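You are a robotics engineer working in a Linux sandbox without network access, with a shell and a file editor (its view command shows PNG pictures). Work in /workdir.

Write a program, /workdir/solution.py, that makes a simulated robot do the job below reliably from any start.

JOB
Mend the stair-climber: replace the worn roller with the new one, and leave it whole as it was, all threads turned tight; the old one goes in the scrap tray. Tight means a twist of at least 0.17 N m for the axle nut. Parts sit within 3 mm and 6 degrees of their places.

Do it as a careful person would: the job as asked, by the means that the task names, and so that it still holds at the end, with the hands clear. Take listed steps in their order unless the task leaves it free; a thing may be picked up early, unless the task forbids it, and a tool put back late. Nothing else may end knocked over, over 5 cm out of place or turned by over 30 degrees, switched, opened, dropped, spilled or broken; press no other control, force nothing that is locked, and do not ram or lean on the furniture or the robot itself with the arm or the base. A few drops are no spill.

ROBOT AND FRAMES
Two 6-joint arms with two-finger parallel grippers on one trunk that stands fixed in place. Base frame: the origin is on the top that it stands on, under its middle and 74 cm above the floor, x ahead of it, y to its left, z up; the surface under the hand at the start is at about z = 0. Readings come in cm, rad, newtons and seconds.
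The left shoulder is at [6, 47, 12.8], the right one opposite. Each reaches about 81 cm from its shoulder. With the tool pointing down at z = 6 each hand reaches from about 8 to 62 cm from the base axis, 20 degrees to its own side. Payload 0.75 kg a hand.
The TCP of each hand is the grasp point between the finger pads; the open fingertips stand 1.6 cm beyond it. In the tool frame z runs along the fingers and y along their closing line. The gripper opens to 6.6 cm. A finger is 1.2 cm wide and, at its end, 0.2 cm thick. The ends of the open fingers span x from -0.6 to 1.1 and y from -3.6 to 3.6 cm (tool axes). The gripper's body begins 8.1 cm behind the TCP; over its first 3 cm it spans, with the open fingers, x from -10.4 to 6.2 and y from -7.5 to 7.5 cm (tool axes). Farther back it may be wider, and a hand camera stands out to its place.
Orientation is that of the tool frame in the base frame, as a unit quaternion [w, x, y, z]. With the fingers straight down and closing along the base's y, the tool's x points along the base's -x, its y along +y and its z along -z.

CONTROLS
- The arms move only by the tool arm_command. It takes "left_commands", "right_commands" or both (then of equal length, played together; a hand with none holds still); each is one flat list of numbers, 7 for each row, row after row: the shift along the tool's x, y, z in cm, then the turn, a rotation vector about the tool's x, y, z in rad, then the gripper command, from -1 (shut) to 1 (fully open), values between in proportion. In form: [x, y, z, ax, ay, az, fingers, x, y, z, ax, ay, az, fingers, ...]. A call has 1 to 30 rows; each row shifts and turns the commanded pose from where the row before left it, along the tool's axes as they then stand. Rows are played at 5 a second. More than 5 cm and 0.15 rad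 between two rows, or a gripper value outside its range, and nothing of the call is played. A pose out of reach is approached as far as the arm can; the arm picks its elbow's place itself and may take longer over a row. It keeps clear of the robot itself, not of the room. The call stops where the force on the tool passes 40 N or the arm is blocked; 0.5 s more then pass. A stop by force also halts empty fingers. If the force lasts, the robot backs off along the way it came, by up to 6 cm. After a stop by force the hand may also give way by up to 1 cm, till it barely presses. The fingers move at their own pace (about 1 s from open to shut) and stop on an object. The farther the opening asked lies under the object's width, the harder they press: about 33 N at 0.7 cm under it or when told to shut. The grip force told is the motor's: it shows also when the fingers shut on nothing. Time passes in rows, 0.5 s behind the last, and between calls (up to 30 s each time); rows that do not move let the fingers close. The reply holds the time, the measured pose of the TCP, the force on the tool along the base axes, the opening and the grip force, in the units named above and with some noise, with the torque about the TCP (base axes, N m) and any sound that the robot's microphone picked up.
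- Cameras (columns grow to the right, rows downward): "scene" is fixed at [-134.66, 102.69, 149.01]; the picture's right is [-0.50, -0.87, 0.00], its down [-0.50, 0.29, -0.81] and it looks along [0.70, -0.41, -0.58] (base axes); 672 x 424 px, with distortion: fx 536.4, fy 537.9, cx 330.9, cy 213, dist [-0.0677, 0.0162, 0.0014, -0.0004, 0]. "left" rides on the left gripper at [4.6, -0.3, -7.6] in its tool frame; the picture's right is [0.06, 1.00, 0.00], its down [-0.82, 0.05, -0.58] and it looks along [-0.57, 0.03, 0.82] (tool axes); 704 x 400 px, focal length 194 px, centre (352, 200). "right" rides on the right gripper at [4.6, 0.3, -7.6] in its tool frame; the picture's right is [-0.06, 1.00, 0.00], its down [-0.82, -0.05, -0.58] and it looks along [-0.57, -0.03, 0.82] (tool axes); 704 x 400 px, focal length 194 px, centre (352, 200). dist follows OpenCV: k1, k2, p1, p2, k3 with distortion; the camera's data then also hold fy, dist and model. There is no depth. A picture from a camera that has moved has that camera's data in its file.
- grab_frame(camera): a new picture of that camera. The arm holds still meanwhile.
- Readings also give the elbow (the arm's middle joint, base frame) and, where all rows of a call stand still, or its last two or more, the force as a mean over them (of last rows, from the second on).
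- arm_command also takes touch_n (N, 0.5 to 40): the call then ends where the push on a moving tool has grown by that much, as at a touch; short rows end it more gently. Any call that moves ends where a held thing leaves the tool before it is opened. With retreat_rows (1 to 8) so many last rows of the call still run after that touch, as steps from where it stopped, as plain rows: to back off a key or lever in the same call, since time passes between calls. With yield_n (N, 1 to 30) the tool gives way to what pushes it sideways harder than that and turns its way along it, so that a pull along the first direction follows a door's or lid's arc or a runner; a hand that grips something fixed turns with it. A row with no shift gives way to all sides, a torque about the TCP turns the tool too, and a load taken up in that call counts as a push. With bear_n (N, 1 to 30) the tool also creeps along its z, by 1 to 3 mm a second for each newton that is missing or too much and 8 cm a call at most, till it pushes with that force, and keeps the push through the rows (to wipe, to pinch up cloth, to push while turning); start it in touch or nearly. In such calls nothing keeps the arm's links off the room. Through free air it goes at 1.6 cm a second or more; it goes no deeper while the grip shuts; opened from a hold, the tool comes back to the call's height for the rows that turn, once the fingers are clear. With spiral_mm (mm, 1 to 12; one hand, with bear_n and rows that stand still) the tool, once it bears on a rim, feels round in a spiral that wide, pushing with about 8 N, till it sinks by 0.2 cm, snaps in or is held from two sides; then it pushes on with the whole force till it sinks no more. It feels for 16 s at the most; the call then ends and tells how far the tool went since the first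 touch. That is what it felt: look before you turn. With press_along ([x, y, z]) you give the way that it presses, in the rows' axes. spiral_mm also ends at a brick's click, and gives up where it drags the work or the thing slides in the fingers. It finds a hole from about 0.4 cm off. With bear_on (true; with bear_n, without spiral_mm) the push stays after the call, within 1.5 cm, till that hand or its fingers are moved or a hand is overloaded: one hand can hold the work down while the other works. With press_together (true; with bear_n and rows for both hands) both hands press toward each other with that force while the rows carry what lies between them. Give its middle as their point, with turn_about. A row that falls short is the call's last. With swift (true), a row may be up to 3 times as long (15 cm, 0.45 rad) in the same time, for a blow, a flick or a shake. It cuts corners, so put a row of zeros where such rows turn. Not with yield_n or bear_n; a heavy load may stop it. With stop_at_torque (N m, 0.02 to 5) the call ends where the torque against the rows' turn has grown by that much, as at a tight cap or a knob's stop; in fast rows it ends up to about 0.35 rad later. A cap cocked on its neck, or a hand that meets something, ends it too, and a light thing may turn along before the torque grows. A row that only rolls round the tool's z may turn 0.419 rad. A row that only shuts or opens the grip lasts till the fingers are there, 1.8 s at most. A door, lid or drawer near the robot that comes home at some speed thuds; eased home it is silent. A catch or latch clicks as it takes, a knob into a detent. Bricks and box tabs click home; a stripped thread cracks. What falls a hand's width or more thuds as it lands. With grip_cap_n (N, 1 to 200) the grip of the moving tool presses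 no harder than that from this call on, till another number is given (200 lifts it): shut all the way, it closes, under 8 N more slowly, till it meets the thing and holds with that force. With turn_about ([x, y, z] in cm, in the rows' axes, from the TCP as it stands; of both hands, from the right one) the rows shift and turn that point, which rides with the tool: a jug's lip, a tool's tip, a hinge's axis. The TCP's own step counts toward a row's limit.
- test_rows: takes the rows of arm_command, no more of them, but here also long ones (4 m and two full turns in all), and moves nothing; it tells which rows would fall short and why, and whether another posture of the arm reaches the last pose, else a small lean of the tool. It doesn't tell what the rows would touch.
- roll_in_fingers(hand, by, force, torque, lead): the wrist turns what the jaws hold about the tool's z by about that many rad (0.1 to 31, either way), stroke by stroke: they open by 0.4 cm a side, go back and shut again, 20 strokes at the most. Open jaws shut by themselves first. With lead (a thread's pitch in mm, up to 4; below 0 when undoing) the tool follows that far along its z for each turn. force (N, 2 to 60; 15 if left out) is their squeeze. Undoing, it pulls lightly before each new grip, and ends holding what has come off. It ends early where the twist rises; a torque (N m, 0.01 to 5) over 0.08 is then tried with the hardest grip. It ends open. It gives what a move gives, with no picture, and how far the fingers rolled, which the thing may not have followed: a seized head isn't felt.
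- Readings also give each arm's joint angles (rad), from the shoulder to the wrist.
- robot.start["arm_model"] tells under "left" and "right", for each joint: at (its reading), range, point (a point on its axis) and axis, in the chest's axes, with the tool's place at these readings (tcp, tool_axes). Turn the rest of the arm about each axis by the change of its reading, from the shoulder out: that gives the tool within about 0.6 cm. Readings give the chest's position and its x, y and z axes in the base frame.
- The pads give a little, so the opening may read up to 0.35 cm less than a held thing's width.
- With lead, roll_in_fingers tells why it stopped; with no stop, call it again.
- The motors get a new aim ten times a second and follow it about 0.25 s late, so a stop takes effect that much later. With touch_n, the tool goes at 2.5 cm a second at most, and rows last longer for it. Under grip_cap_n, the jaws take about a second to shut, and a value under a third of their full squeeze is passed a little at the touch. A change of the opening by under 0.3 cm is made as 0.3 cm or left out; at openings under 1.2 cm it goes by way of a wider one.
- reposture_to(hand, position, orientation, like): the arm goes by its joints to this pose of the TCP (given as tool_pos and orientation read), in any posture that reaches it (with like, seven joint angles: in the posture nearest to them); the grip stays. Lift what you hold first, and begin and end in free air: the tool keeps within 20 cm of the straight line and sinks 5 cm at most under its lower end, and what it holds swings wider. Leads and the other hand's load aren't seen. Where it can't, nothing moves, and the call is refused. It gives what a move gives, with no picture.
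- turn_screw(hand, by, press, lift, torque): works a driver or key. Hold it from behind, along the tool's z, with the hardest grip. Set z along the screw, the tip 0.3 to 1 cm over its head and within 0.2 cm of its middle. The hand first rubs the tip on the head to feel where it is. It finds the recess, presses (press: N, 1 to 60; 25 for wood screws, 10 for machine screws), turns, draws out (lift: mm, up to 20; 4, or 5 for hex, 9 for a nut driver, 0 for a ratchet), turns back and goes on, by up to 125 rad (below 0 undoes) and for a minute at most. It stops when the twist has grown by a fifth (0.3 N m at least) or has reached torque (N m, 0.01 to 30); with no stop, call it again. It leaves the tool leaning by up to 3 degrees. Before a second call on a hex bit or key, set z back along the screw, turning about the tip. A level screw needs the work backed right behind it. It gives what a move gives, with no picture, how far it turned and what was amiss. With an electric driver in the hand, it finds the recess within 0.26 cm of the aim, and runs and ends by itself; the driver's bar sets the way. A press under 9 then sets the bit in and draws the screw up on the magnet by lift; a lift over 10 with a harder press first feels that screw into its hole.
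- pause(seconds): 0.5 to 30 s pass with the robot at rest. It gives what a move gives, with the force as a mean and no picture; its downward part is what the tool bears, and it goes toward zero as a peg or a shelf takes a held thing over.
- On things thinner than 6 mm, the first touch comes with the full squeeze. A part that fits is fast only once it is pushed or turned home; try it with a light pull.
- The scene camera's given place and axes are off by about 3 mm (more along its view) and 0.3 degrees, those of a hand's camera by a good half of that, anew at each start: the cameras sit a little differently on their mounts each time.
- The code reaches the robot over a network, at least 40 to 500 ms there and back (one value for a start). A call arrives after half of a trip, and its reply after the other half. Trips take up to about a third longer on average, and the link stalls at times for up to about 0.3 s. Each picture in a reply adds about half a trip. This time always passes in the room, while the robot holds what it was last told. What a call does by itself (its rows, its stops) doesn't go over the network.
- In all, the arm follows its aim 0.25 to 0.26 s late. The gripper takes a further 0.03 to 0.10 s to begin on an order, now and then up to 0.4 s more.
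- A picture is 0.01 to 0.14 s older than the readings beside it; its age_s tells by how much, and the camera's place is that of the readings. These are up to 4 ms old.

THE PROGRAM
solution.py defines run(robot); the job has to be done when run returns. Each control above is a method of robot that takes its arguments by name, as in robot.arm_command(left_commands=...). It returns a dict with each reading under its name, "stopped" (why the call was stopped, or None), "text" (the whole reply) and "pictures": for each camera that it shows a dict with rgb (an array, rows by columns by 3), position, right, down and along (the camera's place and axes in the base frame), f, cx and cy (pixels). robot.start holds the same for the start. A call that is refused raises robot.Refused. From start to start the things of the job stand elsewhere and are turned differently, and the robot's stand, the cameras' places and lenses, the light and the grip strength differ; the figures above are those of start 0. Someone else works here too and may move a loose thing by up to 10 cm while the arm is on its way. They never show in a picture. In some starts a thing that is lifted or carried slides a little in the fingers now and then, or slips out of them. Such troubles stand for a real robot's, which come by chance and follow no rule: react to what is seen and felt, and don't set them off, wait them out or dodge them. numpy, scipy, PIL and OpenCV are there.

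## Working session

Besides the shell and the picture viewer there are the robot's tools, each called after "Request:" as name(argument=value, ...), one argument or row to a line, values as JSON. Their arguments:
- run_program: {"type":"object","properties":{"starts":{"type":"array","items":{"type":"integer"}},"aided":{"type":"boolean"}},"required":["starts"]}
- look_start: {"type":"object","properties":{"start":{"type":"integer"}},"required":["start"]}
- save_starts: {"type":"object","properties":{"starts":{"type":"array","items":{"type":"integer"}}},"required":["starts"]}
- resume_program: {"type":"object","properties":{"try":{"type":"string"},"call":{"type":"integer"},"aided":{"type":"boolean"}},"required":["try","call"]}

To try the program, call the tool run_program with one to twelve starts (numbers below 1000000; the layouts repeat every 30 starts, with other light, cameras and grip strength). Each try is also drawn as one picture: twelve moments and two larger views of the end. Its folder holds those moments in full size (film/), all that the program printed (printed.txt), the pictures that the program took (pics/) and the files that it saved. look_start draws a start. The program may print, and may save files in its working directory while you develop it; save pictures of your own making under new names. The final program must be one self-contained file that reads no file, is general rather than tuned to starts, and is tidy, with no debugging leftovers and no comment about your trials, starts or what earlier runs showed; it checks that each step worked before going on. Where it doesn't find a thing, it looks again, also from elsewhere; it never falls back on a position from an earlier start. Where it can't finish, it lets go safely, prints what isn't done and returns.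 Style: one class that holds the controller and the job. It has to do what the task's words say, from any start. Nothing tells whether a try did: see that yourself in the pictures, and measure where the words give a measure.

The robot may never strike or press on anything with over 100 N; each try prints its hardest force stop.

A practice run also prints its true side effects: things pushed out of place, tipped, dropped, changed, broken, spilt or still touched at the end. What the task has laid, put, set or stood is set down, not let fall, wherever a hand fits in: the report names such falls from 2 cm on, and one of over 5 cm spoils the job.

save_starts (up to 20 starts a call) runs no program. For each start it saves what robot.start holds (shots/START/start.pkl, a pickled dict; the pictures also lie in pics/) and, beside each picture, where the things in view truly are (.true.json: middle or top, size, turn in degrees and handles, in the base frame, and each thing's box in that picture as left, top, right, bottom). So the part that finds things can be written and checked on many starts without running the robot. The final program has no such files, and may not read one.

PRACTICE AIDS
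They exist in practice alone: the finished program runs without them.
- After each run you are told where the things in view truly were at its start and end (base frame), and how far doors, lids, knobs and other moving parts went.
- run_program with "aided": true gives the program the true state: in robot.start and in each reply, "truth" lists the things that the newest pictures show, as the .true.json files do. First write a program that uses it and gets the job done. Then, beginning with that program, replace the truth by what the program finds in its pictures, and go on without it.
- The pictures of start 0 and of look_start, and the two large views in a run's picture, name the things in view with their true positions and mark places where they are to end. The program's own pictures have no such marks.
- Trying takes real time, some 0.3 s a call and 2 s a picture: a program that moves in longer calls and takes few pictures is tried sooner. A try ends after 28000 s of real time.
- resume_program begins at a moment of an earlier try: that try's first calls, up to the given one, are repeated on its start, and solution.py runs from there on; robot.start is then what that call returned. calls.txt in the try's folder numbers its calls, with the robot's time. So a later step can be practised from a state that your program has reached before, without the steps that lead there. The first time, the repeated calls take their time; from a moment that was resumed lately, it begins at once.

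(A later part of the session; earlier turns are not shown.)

```bash
cd /workdir; cat > tr2.py <<'E'
import json,sys,pickle,numpy as np
for i in range(40):
    T={}
    for c in ['scene','left','right']:
        d=json.load(open(f'shots/{i}/pics/000_{c}.true.json'))
        for t in d['things']:
            T.setdefault(t['name'],t)
    s=pickle.load(open(f'shots/{i}/start.pkl','rb'))
    g=lambda n:(T[n].get('centre',T[n].get('top'))[:2],T[n]['yaw']) if n in T else None
    print(i,'cap',g('hub cap'),'worn',g('worn roller'),'new',g('roller'),'tray',g('scrap'),'leaf',g('climber leaflet'),'L',np.round(s['left_tool_pos']),'R',np.round(s['right_tool_pos']),'cam',np.round(s['pictures']['scene']['position']), round(s['pictures']['scene']['f']), s['pictures']['left']['f'],s['pictures']['right']['f'], s['arm_model']['right']['point'][1], [k for k in T if k not in ('hub cap','worn roller','roller','scrap','climber leaflet','scrap tray','axle nut','brass spacer','trolley roller','inner star plate','outer star plate','hub collar')])
E
python3 tr2.py
```

```text
0 cap ([16.5, -10.0], -90.0) worn ([13.9, -14.5], -90.0) new ([2.6, -14.3], -66.0) tray ([19.5, 19.9], -85.0) leaf ([40.4, -21.1], -85.0) L [40. 47. 26.] R [ 35. -31.  26.] cam [-135.  103.  149.] 536 193.6 193.6 [6.0, -47.0, 0.0] []
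1 cap ([26.5, -10.0], -90.0) worn ([23.9, -14.5], -90.0) new ([22.1, -29.3], 121.0) tray ([14.1, 14.9], -124.0) leaf ([48.9, 3.5], -82.0) L [35.  6. 26.] R [ 33. -26.  29.] cam [-87. 144. 155.] 536 193.6 193.6 [6.0, -47.0, 0.0] []
2 cap ([26.5, -10.0], -90.0) worn ([23.9, -14.5], -90.0) new ([17.0, -18.3], -169.0) tray ([18.1, 10.9], -102.0) leaf ([53.8, -3.4], -79.0) L [29.  2. 26.] R [ 34. -25.  26.] cam [-9. -2. 65.] 283 193.6 193.6 [6.0, -47.0, 0.0] []
3 cap ([11.5, -5.0], -90.0) worn ([8.9, -9.5], -90.0) new ([6.8, -16.9], 81.0) tray ([7.0, 16.4], -61.0) leaf ([38.0, 2.0], -99.0) L [29.  5. 26.] R [ 34. -25.  26.] cam [-11.   3.  65.] 360 193.6 193.6 [6.0, -47.0, 0.0] []
4 cap ([16.5, -10.0], -90.0) worn ([13.9, -14.5], -90.0) new ([6.7, -14.6], -25.0) tray ([20.2, 16.3], -97.0) leaf ([45.4, 2.4], -86.0) L [29.  2. 26.] R [ 27. -32.  36.] cam [-53.  24.  78.] 536 193.6 193.6 [6.0, -47.0, 0.0] []
5 cap ([26.5, -10.0], -90.0) worn ([23.9, -14.5], -90.0) new ([21.8, -22.1], -175.0) tray ([16.5, 16.9], -115.0) leaf ([47.8, -8.4], -87.0) L [35.  6. 26.] R [ 34. -25.  26.] cam [-71.  56.  95.] 536 193.6 193.6 [6.0, -47.0, 0.0] []
6 cap ([16.5, -10.0], -90.0) worn ([13.9, -14.5], -90.0) new ([5.7, -26.7], -85.0) tray ([19.3, 21.3], -108.0) leaf ([43.5, 1.5], -95.0) L [29.  3. 26.] R [ 27. -23.  31.] cam [-33.  45. 107.] 536 193.6 193.6 [6.0, -47.0, 0.0] []
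7 cap ([16.5, -10.0], -90.0) worn ([13.9, -14.5], -90.0) new ([3.1, -23.5], -178.0) tray ([20.4, 16.3], -76.0) leaf None L [30. 47. 33.] R [ 33. -39.  33.] cam [-54.  75.  91.] 536 193.6 193.6 [6.0, -47.0, 0.0] []
8 cap ([16.5, -10.0], -90.0) worn ([13.9, -14.5], -90.0) new ([4.7, -20.6], 58.0) tray ([6.9, 16.1], -99.0) leaf ([37.8, -3.7], -96.0) L [30. 47. 33.] R [ 25. -33.  37.] cam [-10.  -1.  64.] 369 193.6 193.6 [6.0, -47.0, 0.0] []
9 cap ([21.5, -5.0], -90.0) worn ([18.9, -9.5], -90.0) new ([33.0, -3.3], 33.0) tray ([19.1, 26.8], -67.0) leaf ([53.2, -1.3], -95.0) L [28.  7. 30.] R [ 33. -14.  26.] cam [-10.   1.  65.] 360 193.6 193.6 [6.0, -47.0, 0.0] []
10 cap ([26.5, 0.0], -90.0) worn ([23.9, -4.5], -90.0) new ([33.2, -26.2], -150.0) tray ([17.9, 27.8], -125.0) leaf ([51.2, 3.2], -89.0) L [32. 15. 26.] R [ 33. -12.  26.] cam [-10.   0.  65.] 372 193.6 193.6 [6.0, -47.0, 0.0] []
11 cap ([26.5, -10.0], -90.0) worn ([23.9, -14.5], -90.0) new ([30.7, -41.8], -164.0) tray ([21.6, 10.2], -59.0) leaf ([50.1, -6.8], -89.0) L [35.  7. 26.] R [ 29. -20.  29.] cam [-10.  -1.  65.] 284 193.6 193.6 [6.0, -47.0, 0.0] []
12 cap ([16.5, -10.0], -90.0) worn ([13.9, -14.5], -90.0) new ([23.5, -24.9], -69.0) tray ([14.1, 16.8], -59.0) leaf ([45.5, -3.4], -94.0) L [30. 47. 33.] R [ 29. -30.  33.] cam [-22.  53. 108.] 536 193.6 193.6 [6.0, -47.0, 0.0] []
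13 cap ([26.5, -10.0], -90.0) worn ([23.9, -14.5], -90.0) new ([26.4, -27.4], 156.0) tray ([13.6, 15.5], -123.0) leaf ([51.4, -20.7], -87.0) L [29.  3. 26.] R [ 37. -31.  26.] cam [-10.  -0.  64.] 298 193.6 193.6 [6.0, -47.0, 0.0] []
14 cap ([16.5, -5.0], -90.0) worn ([13.9, -9.5], -90.0) new ([12.1, -23.2], -15.0) tray None leaf ([46.6, -1.7], -90.0) L [34.  9. 26.] R [ 31. -17.  26.] cam [-46. 127. 124.] 536 193.6 193.6 [6.0, -47.0, 0.0] []
15 cap ([16.5, -10.0], -90.0) worn ([13.9, -14.5], -90.0) new ([0.8, -20.1], -129.0) tray ([11.2, 16.6], -120.0) leaf ([38.3, -17.4], -97.0) L [30. 47. 33.] R [ 25. -34.  37.] cam [-11.   2.  64.] 306 193.6 193.6 [6.0, -47.0, 0.0] []
16 cap ([16.5, -10.0], -90.0) worn ([13.9, -14.5], -90.0) new ([23.5, -31.5], -82.0) tray ([15.0, 20.7], -78.0) leaf ([42.0, 2.1], -89.0) L [29.  2. 26.] R [ 39. -39.  26.] cam [-10.  -1.  64.] 288 193.6 193.6 [6.0, -47.0, 0.0] []
17 cap ([16.5, -10.0], -90.0) worn ([13.9, -14.5], -90.0) new ([16.0, -24.0], -22.0) tray ([18.9, 22.5], -87.0) leaf ([43.6, -14.6], -100.0) L [40. 47. 26.] R [ 36. -34.  26.] cam [-11.  -1.  64.] 300 193.6 193.6 [6.0, -47.0, 0.0] []
18 cap ([26.5, -10.0], -90.0) worn ([23.9, -14.5], -90.0) new ([8.5, -23.6], 111.0) tray ([22.8, 11.9], -122.0) leaf ([54.0, -22.4], -86.0) L [35.  6. 26.] R [ 29. -20.  30.] cam [-61.  33. 149.] 536 193.6 193.6 [6.0, -47.0, 0.0] []
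19 cap ([16.5, -10.0], -90.0) worn ([13.9, -14.5], -90.0) new ([24.0, -26.2], -130.0) tray ([17.7, 12.8], -81.0) leaf ([43.3, -18.2], -94.0) L [40. 47. 30.] R [ 30. -41.  31.] cam [-11.  -3.  65.] 305 193.6 193.6 [6.0, -47.0, 0.0] []
20 cap ([26.5, -10.0], -90.0) worn ([23.9, -14.5], -90.0) new ([22.4, -26.9], 108.0) tray ([18.4, 14.1], -97.0) leaf ([53.7, 0.8], -74.0) L [35.  7. 26.] R [ 35. -24.  26.] cam [-91. -35.  77.] 536 193.6 193.6 [6.0, -47.0, 0.0] []
21 cap ([21.5, -10.0], -90.0) worn ([18.9, -14.5], -90.0) new ([18.0, -27.4], 54.0) tray ([23.8, 17.2], -78.0) leaf ([48.7, -19.8], -71.0) L [29.  3. 26.] R [ 39. -29.  26.] cam [-84. -36.  96.] 536 193.6 193.6 [6.0, -47.0, 0.0] []
22 cap ([16.5, -10.0], -90.0) worn ([13.9, -14.5], -90.0) new ([19.7, -25.4], 136.0) tray None leaf ([48.0, -6.9], -93.0) L [30. 47. 32.] R [ 33. -37.  32.] cam [-38. 117. 159.] 536 193.6 193.6 [6.0, -47.0, 0.0] []
23 cap ([21.5, -5.0], -90.0) worn ([18.9, -9.5], -90.0) new ([6.4, -17.5], 153.0) tray ([9.6, 18.3], -57.0) leaf ([47.2, -16.1], -78.0) L [28.  6. 29.] R [ 31. -17.  26.] cam [-101.   27.   89.] 536 193.6 193.6 [6.0, -47.0, 0.0] []
24 cap ([21.5, -10.0], -90.0) worn ([18.9, -14.5], -90.0) new ([19.7, -29.5], 145.0) tray ([23.3, 12.1], -87.0) leaf ([48.3, -10.9], -85.0) L [29.  4. 26.] R [ 28. -31.  34.] cam [-10.   0.  64.] 324 193.6 193.6 [6.0, -47.0, 0.0] []
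25 cap ([16.5, -10.0], -90.0) worn ([13.9, -14.5], -90.0) new ([21.5, -34.3], -36.0) tray ([13.1, 21.4], -112.0) leaf ([42.8, -12.4], -82.0) L [40. 47. 26.] R [ 37. -42.  26.] cam [-67.   9. 106.] 536 193.6 193.6 [6.0, -47.0, 0.0] []
26 cap ([16.5, -10.0], -90.0) worn ([13.9, -14.5], -90.0) new ([14.8, -24.4], -82.0) tray ([13.7, 16.6], -69.0) leaf ([45.8, -4.2], -83.0) L [30. 47. 33.] R [ 29. -30.  33.] cam [-78.  -1.  75.] 536 193.6 193.6 [6.0, -47.0, 0.0] []
27 cap ([26.5, 0.0], -90.0) worn ([23.9, -4.5], -90.0) new ([21.1, -20.4], -76.0) tray ([14.1, 20.8], -118.0) leaf ([52.0, 10.3], -81.0) L [33. 14. 26.] R [ 33. -13.  26.] cam [-68.  14.  75.] 536 193.6 193.6 [6.0, -47.0, 0.0] []
28 cap ([16.5, -10.0], -90.0) worn ([13.9, -14.5], -90.0) new ([30.5, -10.8], 32.0) tray ([24.6, 13.8], -76.0) leaf None L [30. 47. 32.] R [ 27. -36.  32.] cam [-62. 184.  87.] 536 193.6 193.6 [6.0, -47.0, 0.0] []
29 cap ([16.5, -10.0], -90.0) worn ([13.9, -14.5], -90.0) new ([15.9, -22.0], 166.0) tray ([16.2, 9.5], -119.0) leaf ([42.0, -13.8], -88.0) L [30. 47. 33.] R [ 25. -34.  36.] cam [-11.  -1.  64.] 330 193.6 193.6 [6.0, -47.0, 0.0] []
30 cap ([16.5, -10.0], -90.0) worn ([13.9, -14.5], -90.0) new ([2.6, -14.3], -66.0) tray ([19.5, 19.9], -85.0) leaf ([40.4, -21.1], -85.0) L [40. 47. 26.] R [ 34. -29.  26.] cam [-54.  64. 117.] 536 193.6 193.6 [6.0, -47.0, 0.0] []
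31 cap ([26.5, -10.0], -90.0) worn ([23.9, -14.5], -90.0) new ([22.1, -29.3], 121.0) tray ([14.1, 14.9], -124.0) leaf ([48.9, 3.5], -82.0) L [35.  6. 26.] R [ 40. -37.  26.] cam [-50. 128.  84.] 536 193.6 193.6 [6.0, -47.0, 0.0] []
32 cap ([26.5, -10.0], -90.0) worn ([23.9, -14.5], -90.0) new ([17.0, -18.3], -169.0) tray ([18.1, 10.9], -102.0) leaf ([53.8, -3.4], -79.0) L [29.  4. 26.] R [ 32. -33.  32.] cam [-79. -31. 111.] 536 193.6 193.6 [6.0, -47.0, 0.0] []
33 cap ([11.5, -5.0], -90.0) worn ([8.9, -9.5], -90.0) new ([6.8, -16.9], 81.0) tray ([7.0, 16.4], -61.0) leaf ([38.0, 2.0], -99.0) L [35.  8. 26.] R [ 29. -20.  30.] cam [-11.  -1.  64.] 303 193.6 193.6 [6.0, -47.0, 0.0] []
34 cap ([16.5, -10.0], -90.0) worn ([13.9, -14.5], -90.0) new ([6.7, -14.6], -25.0) tray ([20.2, 16.3], -97.0) leaf None L [40. 47. 26.] R [ 37. -43.  26.] cam [-10.  67.  70.] 474 193.6 193.6 [6.0, -47.0, 0.0] []
35 cap ([26.5, -10.0], -90.0) worn ([23.9, -14.5], -90.0) new ([21.8, -22.1], -175.0) tray ([16.5, 16.9], -115.0) leaf ([47.8, -8.4], -87.0) L [29.  3. 26.] R [ 28. -22.  30.] cam [-84.  77. 159.] 536 193.6 193.6 [6.0, -47.0, 0.0] []
36 cap ([16.5, -10.0], -90.0) worn ([13.9, -14.5], -90.0) new ([5.7, -26.7], -85.0) tray ([19.3, 21.3], -108.0) leaf None L [40. 47. 30.] R [ 34. -37.  31.] cam [-10.  -1.  65.] 366 193.6 193.6 [6.0, -47.0, 0.0] []
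37 cap ([16.5, -10.0], -90.0) worn ([13.9, -14.5], -90.0) new ([3.1, -23.5], -178.0) tray ([20.4, 16.3], -76.0) leaf ([48.2, 0.2], -84.0) L [30. 47. 33.] R [ 29. -30.  34.] cam [-49.  22. 112.] 536 193.6 193.6 [6.0, -47.0, 0.0] []
38 cap ([16.5, -10.0], -90.0) worn ([13.9, -14.5], -90.0) new ([4.7, -20.6], 58.0) tray ([6.9, 16.1], -99.0) leaf ([37.8, -3.7], -96.0) L [30. 47. 33.] R [ 25. -34.  36.] cam [-11.   1.  64.] 373 193.6 193.6 [6.0, -47.0, 0.0] []
39 cap ([21.5, -5.0], -90.0) worn ([18.9, -9.5], -90.0) new ([33.0, -3.3], 33.0) tray ([19.1, 26.8], -67.0) leaf ([53.2, -1.3], -95.0) L [33. 14. 26.] R [ 30. -19.  26.] cam [-11.   3.  65.] 367 193.6 193.6 [6.0, -47.0, 0.0] []
```

```bash
cd /workdir; python3 -c "
from PIL import Image
im=Image.open('shots/8/pics/000_scene.png').crop((130,0,420,190)).resize((1450,950),Image.LANCZOS); im.save('m.png')
im=Image.new('RGB',(704*3,400*4))
k=0
for i in [2,3,8,15,29,4,9,33,16,24,26,28]:
    im.paste(Image.open(f'shots/{i}/pics/000_right.png').rotate(180),(704*(k%3),400*(k//3)));k+=1
im.save('m2.png')
"
```

```text
(no output)
```

View /workdir/m.png

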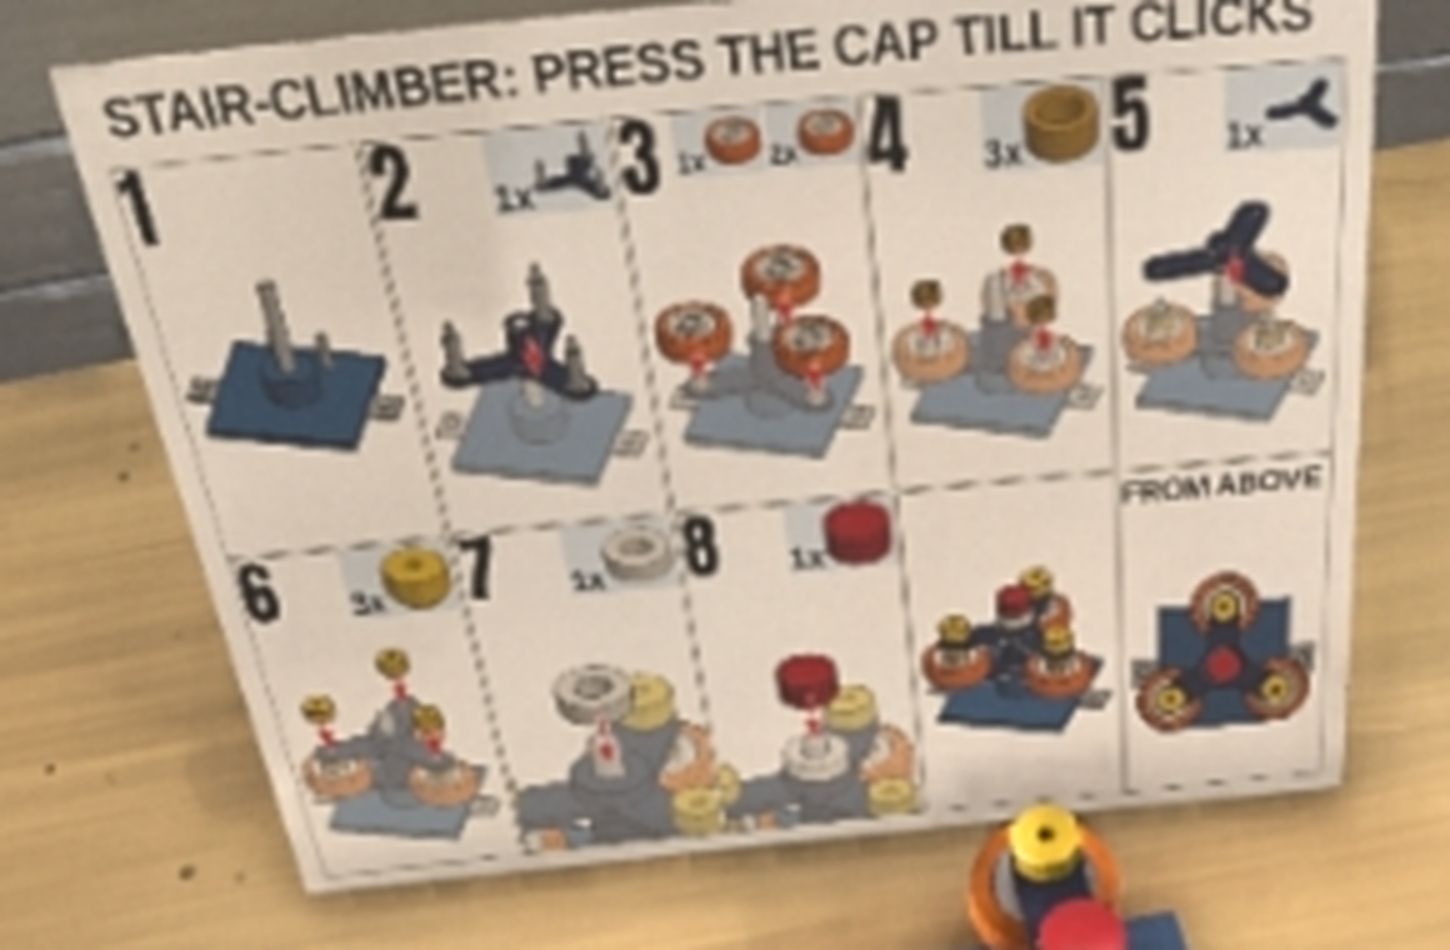

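View /workdir/m2.png

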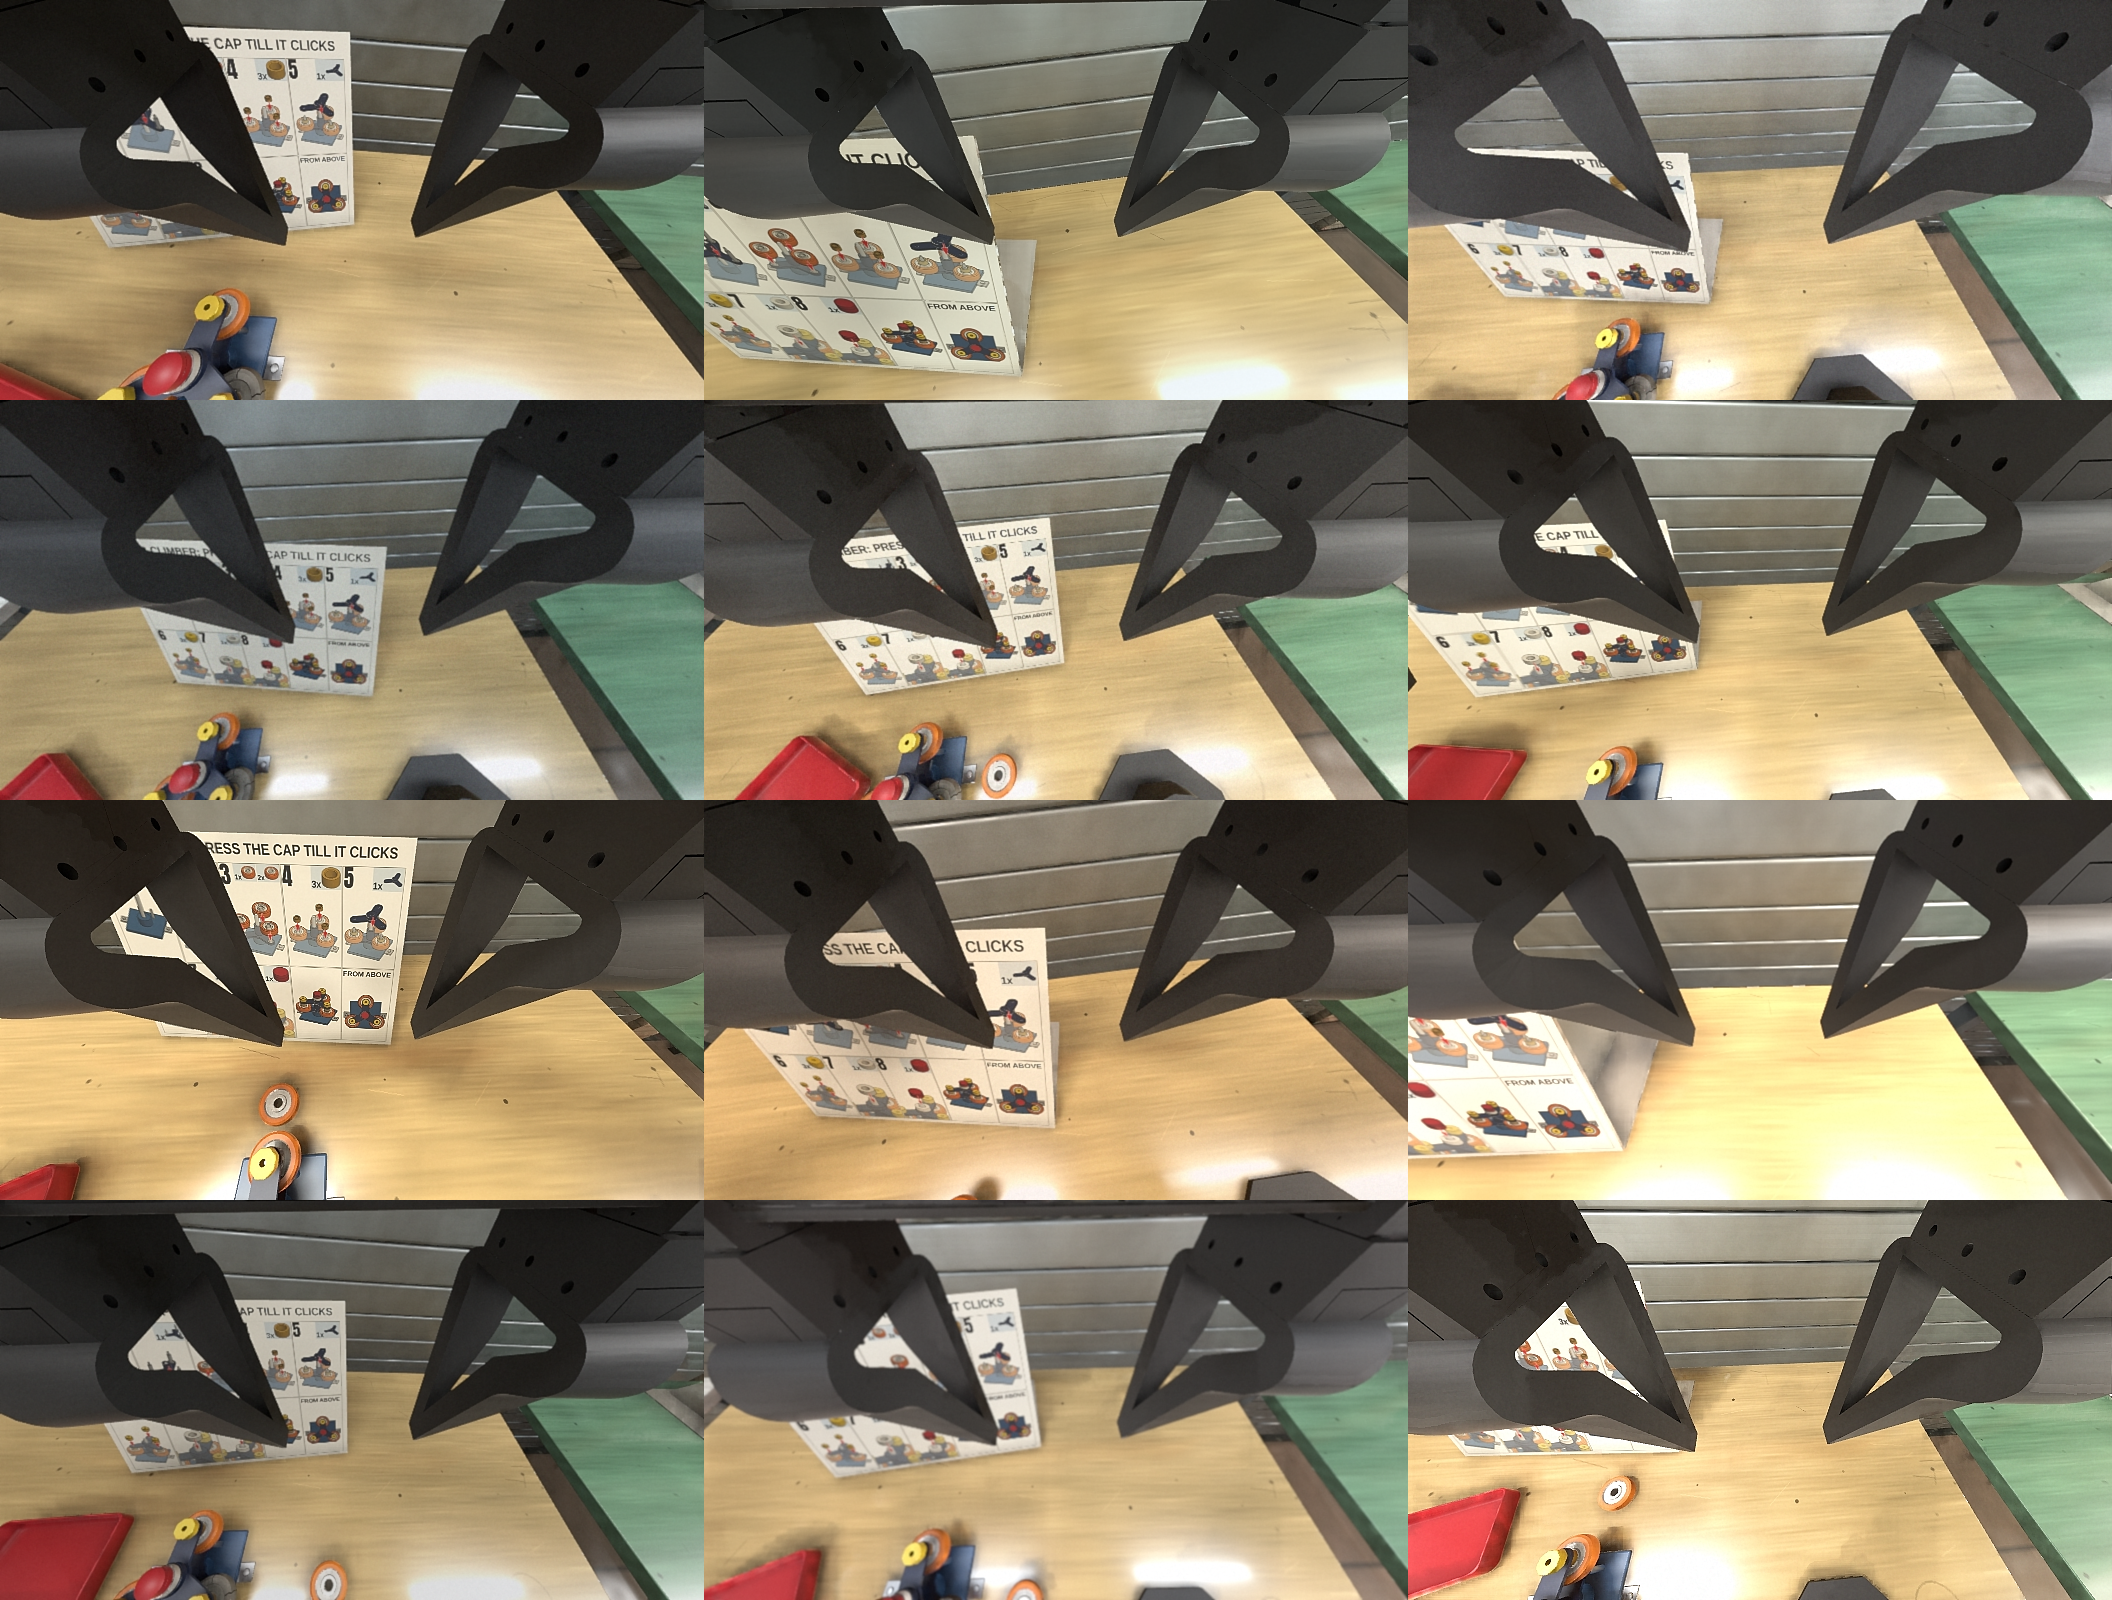

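```bash
cd /workdir; mkdir -p dev; cat > dev/base.py <<'E'
import numpy as np, pickle, time, os
from scipy.spatial.transform import Rotation as Rot

def quat2R(q): return Rot.from_quat([q[1],q[2],q[3],q[0]]).as_matrix()
def down(yaw,pitch=0.0):
    return Rot.from_euler('z',yaw,degrees=True).as_matrix()@Rot.from_euler('y',-pitch,degrees=True).as_matrix()@np.diag([-1.,1,-1])
class X:
    def __init__(s,robot):
        s.r=robot; s.last=robot.start; s.log=[]; s.cmd={}; s.g={}
        for h in('left','right'):
            s.cmd[h]=s.pose(h); s.g[h]=1.0
    def pose(s,h): return np.array(s.last[h+'_tool_pos']),quat2R(s.last[h+'_orientation'])
    def rec(s,tag,r,h='right'):
        s.last=r; s.log.append((tag,r,{k:(v[0].copy(),v[1].copy()) for k,v in s.cmd.items()}))
        p,R=s.pose(h); c,C=s.cmd[h]
        print(tag,'t',r['clock'],'pos',p,'d',np.round(p-c,2),'dR',np.round(Rot.from_matrix(R@C.T).as_rotvec(degrees=True),1),'F',r[h+'_wrist_force'],'T',r[h+'_torque'],'w',r[h+'_width'],r[h+'_finger_force'],r['stopped'],list(r['pictures']))
        return r
    def rows(s,h,p,R,g,step=3.0,astep=0.14,n=None):
        c,C=s.cmd[h]; p=np.array(p,float)
        rv=Rot.from_matrix(C.T@R).as_rotvec()
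        n=n or max(1,int(np.ceil(max(np.linalg.norm(p-c)/step,np.linalg.norm(rv)/astep))))
        out=[];Ck=C.copy()
        for k in range(n):
            out+=list(Ck.T@(p-c)/n)+list(rv/n)+[g]
            Ck=Ck@Rot.from_rotvec(rv/n).as_matrix()
        return [float(v) for v in out]
    def move(s,h,p,R=None,g=None,tag='move',still=0,step=3.0,n=None,**kw):
        if R is None: R=s.cmd[h][1]
        if g is None: g=s.g[h]
        rows=s.rows(h,p,R,g,step=step,n=n)+[0,0,0,0,0,0,g]*still
        for i in range(0,len(rows),210):
            r=s.r.arm_command(**{h+'_commands':rows[i:i+210]},**kw)
        s.cmd[h]=(np.array(p,float),R); s.g[h]=g
        return s.rec(tag,r,h)
    def pic(s,cam,tag='pic'):
        return s.rec(tag,s.r.grab_frame(camera=cam),cam if cam!='scene' else 'right')
    def save(s):
        pickle.dump(s.log,open('log.pkl','wb'))
E
cat > dev/e1.py <<'E'
def run(robot):
    print(os.getcwd(), os.path.exists('/workdir/dev/base.py'), [a for a in dir(robot) if not a.startswith('_')])
    x=X(robot); h='right'
    H=np.array([16.5,-10,0])
    t0=time.time()
    r=x.move(h,[22,-24,27],down(0)); print(r['text']); print(time.time()-t0)
    x.move(h,x.cmd[h][0],tag='zero'); x.move(h,x.cmd[h][0],tag='zero'); x.move(h,x.cmd[h][0],tag='zero')
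    x.move(h,H+[0,0,20],down(74))
    t0=time.time()
    r=x.pic(h); print(r['text']); print(time.time()-t0)
    x.move(h,x.cmd[h][0],tag='zero'); x.move(h,x.cmd[h][0],tag='zero')
    x.move(h,H+[0,0,15],down(74)); x.pic(h); x.pic('scene')
    for d in [(0.1,0,0)]*6+[(-0.1,0,0)]*8+[(0,0.1,0)]*6+[(0,-0.1,0)]*8+[(0,0,0.1)]*8+[(0,0,-0.1)]*10:
        x.move(h,x.cmd[h][0]+d,tag=str(d))
    x.pic(h)
    x.move(h,H+[0,0,15],down(30)); x.pic(h)
    x.move(h,H+[0,0,15],down(120)); x.pic(h)
    x.move(h,H+[0,0,15],down(120),g=0.0,still=4); x.pic(h)
    x.move(h,H+[0,0,15],down(120),g=-1,still=4); x.pic(h)
    x.save()
E
cat dev/base.py dev/e1.py > solution.py
```

```text
(no output)
```

Request:
run_program(
  starts=[0],
  aided=true,
)

```text
start 0: the program crashed; ended at 7 s after 6 calls; force stops 0; side effects: none; picture: runs/003_start0/film.png
truly, at the start (base frame, cm): inner star plate middle [17.8, -10.0, 5.4], turned -90.0 degrees; trolley roller middle [21.7, -10.0, 4.7], turned -90.0 degrees; trolley roller middle [13.9, -5.5, 4.7], turned -90.0 degrees; roller middle [2.6, -14.3, 1.0], turned -66.0 degrees; outer star plate middle [17.8, -10.0, 7.5], turned -90.0 degrees; axle nut middle [21.7, -10.0, 8.0], turned -90.0 degrees; axle nut middle [13.9, -5.5, 8.0], turned -90.0 degrees; hub cap middle [16.5, -10.0, 10.2], turned -90.0 degrees; worn roller middle [13.9, -14.5, 4.7], turned -90.0 degrees; scrap top [19.5, 19.9, 0.4], turned -85.0 degrees; climber leaflet middle [40.4, -21.1, 13.3], turned -85.0 degrees; scrap tray middle [19.5, 19.9, 1.5], turned -85.0 degrees
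truly, at the end (base frame, cm): inner star plate middle [17.8, -10.0, 5.4], turned -90.0 degrees; trolley roller middle [21.7, -10.0, 4.7], turned -90.0 degrees; trolley roller middle [13.9, -5.5, 4.7], turned -90.0 degrees; roller middle [2.6, -14.3, 1.0], turned -66.0 degrees; outer star plate middle [17.8, -10.0, 7.5], turned -90.0 degrees; hub collar middle [16.5, -10.0, 8.7], turned -90.0 degrees; axle nut middle [21.7, -10.0, 8.0], turned -90.0 degrees; axle nut middle [13.9, -5.5, 8.0], turned -90.0 degrees; axle nut middle [13.9, -14.5, 8.0], turned -90.0 degrees; hub cap middle [16.5, -10.0, 10.2], turned -90.0 degrees; worn roller middle [13.9, -14.5, 4.7], turned -90.0 degrees; scrap top [19.5, 19.9, 0.4], turned -85.0 degrees; climber leaflet middle [40.4, -21.1, 13.3], turned -85.0 degrees; scrap tray middle [19.5, 19.9, 1.5], turned -85.0 degrees
/workdir/runs/003_start0 True ['Refused', 'start']
move t 1.7 pos [ 22.31 -23.75  26.71] d [ 0.31  0.25 -0.29] dR [-0.7  0.2 -0.1] F [6.7, 7.6, 4.2] T [0.17, -0.05, 0.07] w 6.6 0.1 None []
clock: 1.7
left_tool_pos: [39.64, 47.07, 25.76]
left_orientation: [-0.006, 0.0, 1.0, 0.0]
left_wrist_force: [0.4, -0.3, 1.0]
left_torque: [-0.04, 0.25, 0.02]
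left_width: 6.6
left_finger_force: 0.0
left_joint angles: [-0.002, -0.065, 0.0, 1.548, 0.0, 1.67, -0.003]
left_elbow: [10.0, 47.0, 43.11]
right_tool_pos: [22.31, -23.75, 26.71]
right_orientation: [-0.002, 0.001, 1.0, -0.006]
right_wrist_force: [6.7, 7.6, 4.2]
right_torque: [0.17, -0.05, 0.07]
right_width: 6.6
right_finger_force: 0.1
right_joint angles: [0.962, -0.232, 0.0, 1.693, -0.003, 1.695, 0.962]
right_elbow: [5.39, -47.88, 43.41]
right joints allow a turn about the tool's z of: [2.094, -4.014]
chest position: [0.0, -0.02, 12.8]
chest axes: [[1.0, 0.0, 0.0], [0.0, 1.0, 0.0], [0.0, 0.0, 1.0]]
1.1767184734344482
zero t 2.6 pos [ 22.24 -23.69  26.72] d [ 0.24  0.31 -0.28] dR [-0.9  0.1  0.1] F [6.1, 8.1, 3.3] T [0.1, -0.01, 0.03] w 6.6 0.1 None []
zero t 3.5 pos [ 22.23 -23.7   26.72] d [ 0.23  0.3  -0.28] dR [-0.9  0.1  0.1] F [5.6, 5.8, 4.0] T [0.07, 0.01, 0.07] w 6.6 0.0 None []
zero t 4.4 pos [ 22.22 -23.71  26.72] d [ 0.22  0.29 -0.28] dR [-0.9  0.1  0.1] F [5.7, 6.1, 3.0] T [0.12, -0.05, 0.07] w 6.6 0.2 None []
move t 7.1 pos [ 16.51 -10.38  19.99] d [ 0.01 -0.38 -0.01] dR [-0.5 -0.4 -0.6] F [-1.9, -10.0, -2.6] T [-0.25, 0.11, -0.04] w 6.6 0.1 None []
Traceback (most recent call last):
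  File "solution.py", line 48, in run
    r=x.pic(h); print(r['text']); print(time.time()-t0)
  File "solution.py", line 36, in pic
    return s.rec(tag,s.r.grab_frame(camera=cam),cam if cam!='scene' else 'right')
           ~~~~~^^^^^^^^^^^^^^^^^^^^^^^^^^^^^^^^^^^^^^^^^^^^^^^^^^^^^^^^^^^^^^^^^
  File "solution.py", line 15, in rec
    p,R=s.pose(h); c,C=s.cmd[h]
        ~~~~~~^^^
  File "solution.py", line 12, in pose
    def pose(s,h): return np.array(s.last[h+'_tool_pos']),quat2R(s.last[h+'_orientation'])
                                   ~~~~~~^^^^^^^^^^^^^^^
KeyError: 'right_tool_pos'
```

```bash
cd /workdir; python3 - <<'E'
s=open('dev/base.py').read()
s=s.replace("""        return s.rec(tag,s.r.grab_frame(camera=cam),cam if cam!='scene' else 'right')""","""        r=s.r.grab_frame(camera=cam); q=dict(s.last); q.update(r)
        s.log.append((tag,q,{k:(v[0].copy(),v[1].copy()) for k,v in s.cmd.items()})); return r""")
open('dev/base.py','w').write(s)
E
sed -i "s/r=x.pic(h); print(r\['text'\]);/r=x.pic(h); print(r['text'],r.keys());/" dev/e1.py; cat dev/base.py dev/e1.py > solution.py
```

```text
(no output)
```

Request:
run_program(
  starts=[0],
  aided=true,
)

```text
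start 0: the program ran to its end; ended at 62 s after 66 calls; force stops 0; side effects: none; picture: runs/004_start0/film.png
truly, at the start (base frame, cm): inner star plate middle [17.8, -10.0, 5.4], turned -90.0 degrees; trolley roller middle [21.7, -10.0, 4.7], turned -90.0 degrees; trolley roller middle [13.9, -5.5, 4.7], turned -90.0 degrees; roller middle [2.6, -14.3, 1.0], turned -66.0 degrees; outer star plate middle [17.8, -10.0, 7.5], turned -90.0 degrees; axle nut middle [21.7, -10.0, 8.0], turned -90.0 degrees; axle nut middle [13.9, -5.5, 8.0], turned -90.0 degrees; hub cap middle [16.5, -10.0, 10.2], turned -90.0 degrees; worn roller middle [13.9, -14.5, 4.7], turned -90.0 degrees; scrap top [19.5, 19.9, 0.4], turned -85.0 degrees; climber leaflet middle [40.4, -21.1, 13.3], turned -85.0 degrees; scrap tray middle [19.5, 19.9, 1.5], turned -85.0 degrees
truly, at the end (base frame, cm): inner star plate middle [17.8, -10.0, 5.4], turned -90.0 degrees; trolley roller middle [21.7, -10.0, 4.7], turned -90.0 degrees; trolley roller middle [13.9, -5.5, 4.7], turned -90.0 degrees; roller middle [2.6, -14.3, 1.0], turned -66.0 degrees; outer star plate middle [17.8, -10.0, 7.5], turned -90.0 degrees; hub collar middle [16.5, -10.0, 8.7], turned -90.0 degrees; axle nut middle [21.7, -10.0, 8.0], turned -90.0 degrees; axle nut middle [13.9, -5.5, 8.0], turned -90.0 degrees; axle nut middle [13.9, -14.5, 8.0], turned -90.0 degrees; hub cap middle [16.5, -10.0, 10.2], turned -90.0 degrees; worn roller middle [13.9, -14.5, 4.7], turned -90.0 degrees; scrap top [19.5, 19.9, 0.4], turned -85.0 degrees; climber leaflet middle [40.4, -21.1, 13.3], turned -85.0 degrees; scrap tray middle [19.5, 19.9, 1.5], turned -85.0 degrees
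 0.1 None []
(0, 0, 0.1) t 40.7 pos [ 16.29 -10.33  14.59] d [-0.01 -0.13 -1.01] dR [-1.7 -0.3 -0.1] F [-1.0, -2.3, -5.7] T [0.28, -0.07, -0.03] w 6.6 0.1 None []
(0, 0, 0.1) t 41.6 pos [ 16.26 -10.31  14.72] d [-0.04 -0.11 -0.98] dR [-1.7 -0.3 -0.1] F [-1.2, -1.0, -4.8] T [0.25, -0.04, 0.0] w 6.6 0.0 None []
(0, 0, 0.1) t 42.5 pos [ 16.26 -10.33  14.76] d [-0.04 -0.13 -1.04] dR [-1.7 -0.3 -0.3] F [0.1, 1.0, -5.9] T [0.23, -0.05, 0.02] w 6.6 0.0 None []
(0, 0, -0.1) t 43.4 pos [ 16.29 -10.31  14.76] d [-0.01 -0.11 -0.94] dR [-1.7 -0.3 -0.3] F [-0.3, 1.0, -3.7] T [0.21, -0.05, -0.03] w 6.6 0.1 None []
(0, 0, -0.1) t 44.2 pos [ 16.3  -10.31  14.78] d [ 0.   -0.11 -0.82] dR [-1.7 -0.3 -0.3] F [0.2, 3.8, -2.2] T [-0.07, 0.0, 0.0] w 6.6 0.0 None []
(0, 0, -0.1) t 45.1 pos [ 16.3  -10.25  14.81] d [ 0.   -0.05 -0.69] dR [-1.4 -0.4 -0.3] F [2.1, 5.8, 0.9] T [-0.22, 0.09, 0.0] w 6.6 0.0 None []
(0, 0, -0.1) t 46.0 pos [ 16.33 -10.22  14.81] d [ 0.03 -0.02 -0.59] dR [-1.4 -0.3 -0.3] F [1.2, 5.6, 1.8] T [-0.26, 0.11, -0.04] w 6.6 0.0 None []
(0, 0, -0.1) t 46.9 pos [ 16.4  -10.19  14.78] d [ 0.1   0.01 -0.52] dR [-1.1 -0.4 -0.1] F [2.5, 8.5, 2.2] T [-0.25, 0.07, 0.02] w 6.6 0.0 None []
(0, 0, -0.1) t 47.8 pos [ 16.4  -10.2   14.77] d [ 0.1   0.   -0.43] dR [-1.1 -0.4 -0.1] F [2.2, 8.1, 2.4] T [-0.21, 0.08, -0.03] w 6.6 0.1 None []
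(0, 0, -0.1) t 48.7 pos [ 16.42 -10.15  14.74] d [ 0.12  0.05 -0.36] dR [-1.  -0.4 -0.3] F [1.8, 7.5, 2.4] T [-0.24, 0.08, -0.05] w 6.6 0.0 None []
(0, 0, -0.1) t 49.5 pos [ 16.39 -10.1   14.74] d [ 0.09  0.1  -0.26] dR [-0.7 -0.6 -0.3] F [2.1, 6.2, 2.4] T [-0.29, 0.13, 0.0] w 6.6 0.0 None []
(0, 0, -0.1) t 50.4 pos [ 16.39 -10.17  14.62] d [ 0.09  0.03 -0.28] dR [-0.9 -0.5 -0.3] F [1.4, 7.2, 3.4] T [-0.23, 0.06, -0.05] w 6.6 0.1 None []
(0, 0, -0.1) t 51.3 pos [ 16.41 -10.2   14.49] d [ 0.11  0.   -0.31] dR [-0.9 -0.5 -0.3] F [1.9, 6.6, 2.9] T [-0.24, 0.1, -0.06] w 6.6 0.1 None []
move t 53.5 pos [ 16.56 -10.17  14.46] d [ 0.06 -0.17 -0.54] dR [-0.8 -0.5  0.4] F [-1.7, -3.4, -1.5] T [-0.03, 0.01, 0.0] w 6.6 0.0 None []
move t 56.8 pos [ 16.63 -10.18  14.68] d [ 0.13 -0.18 -0.32] dR [-0.9 -0.6 -0.3] F [-1.0, -4.9, -3.1] T [0.25, -0.01, 0.01] w 6.6 0.0 None []
move t 59.2 pos [ 16.61 -10.15  14.7 ] d [ 0.11 -0.15 -0.3 ] dR [-0.8 -0.5  0.2] F [-1.6, -2.7, -1.1] T [0.05, -0.04, 0.01] w 3.3 0.1 None []
move t 61.5 pos [ 16.6  -10.11  14.73] d [ 0.1  -0.11 -0.27] dR [-0.7 -0.4  0.2] F [-1.4, -2.0, -1.3] T [0.04, -0.05, 0.04] w 0.0 25.9 None []
```

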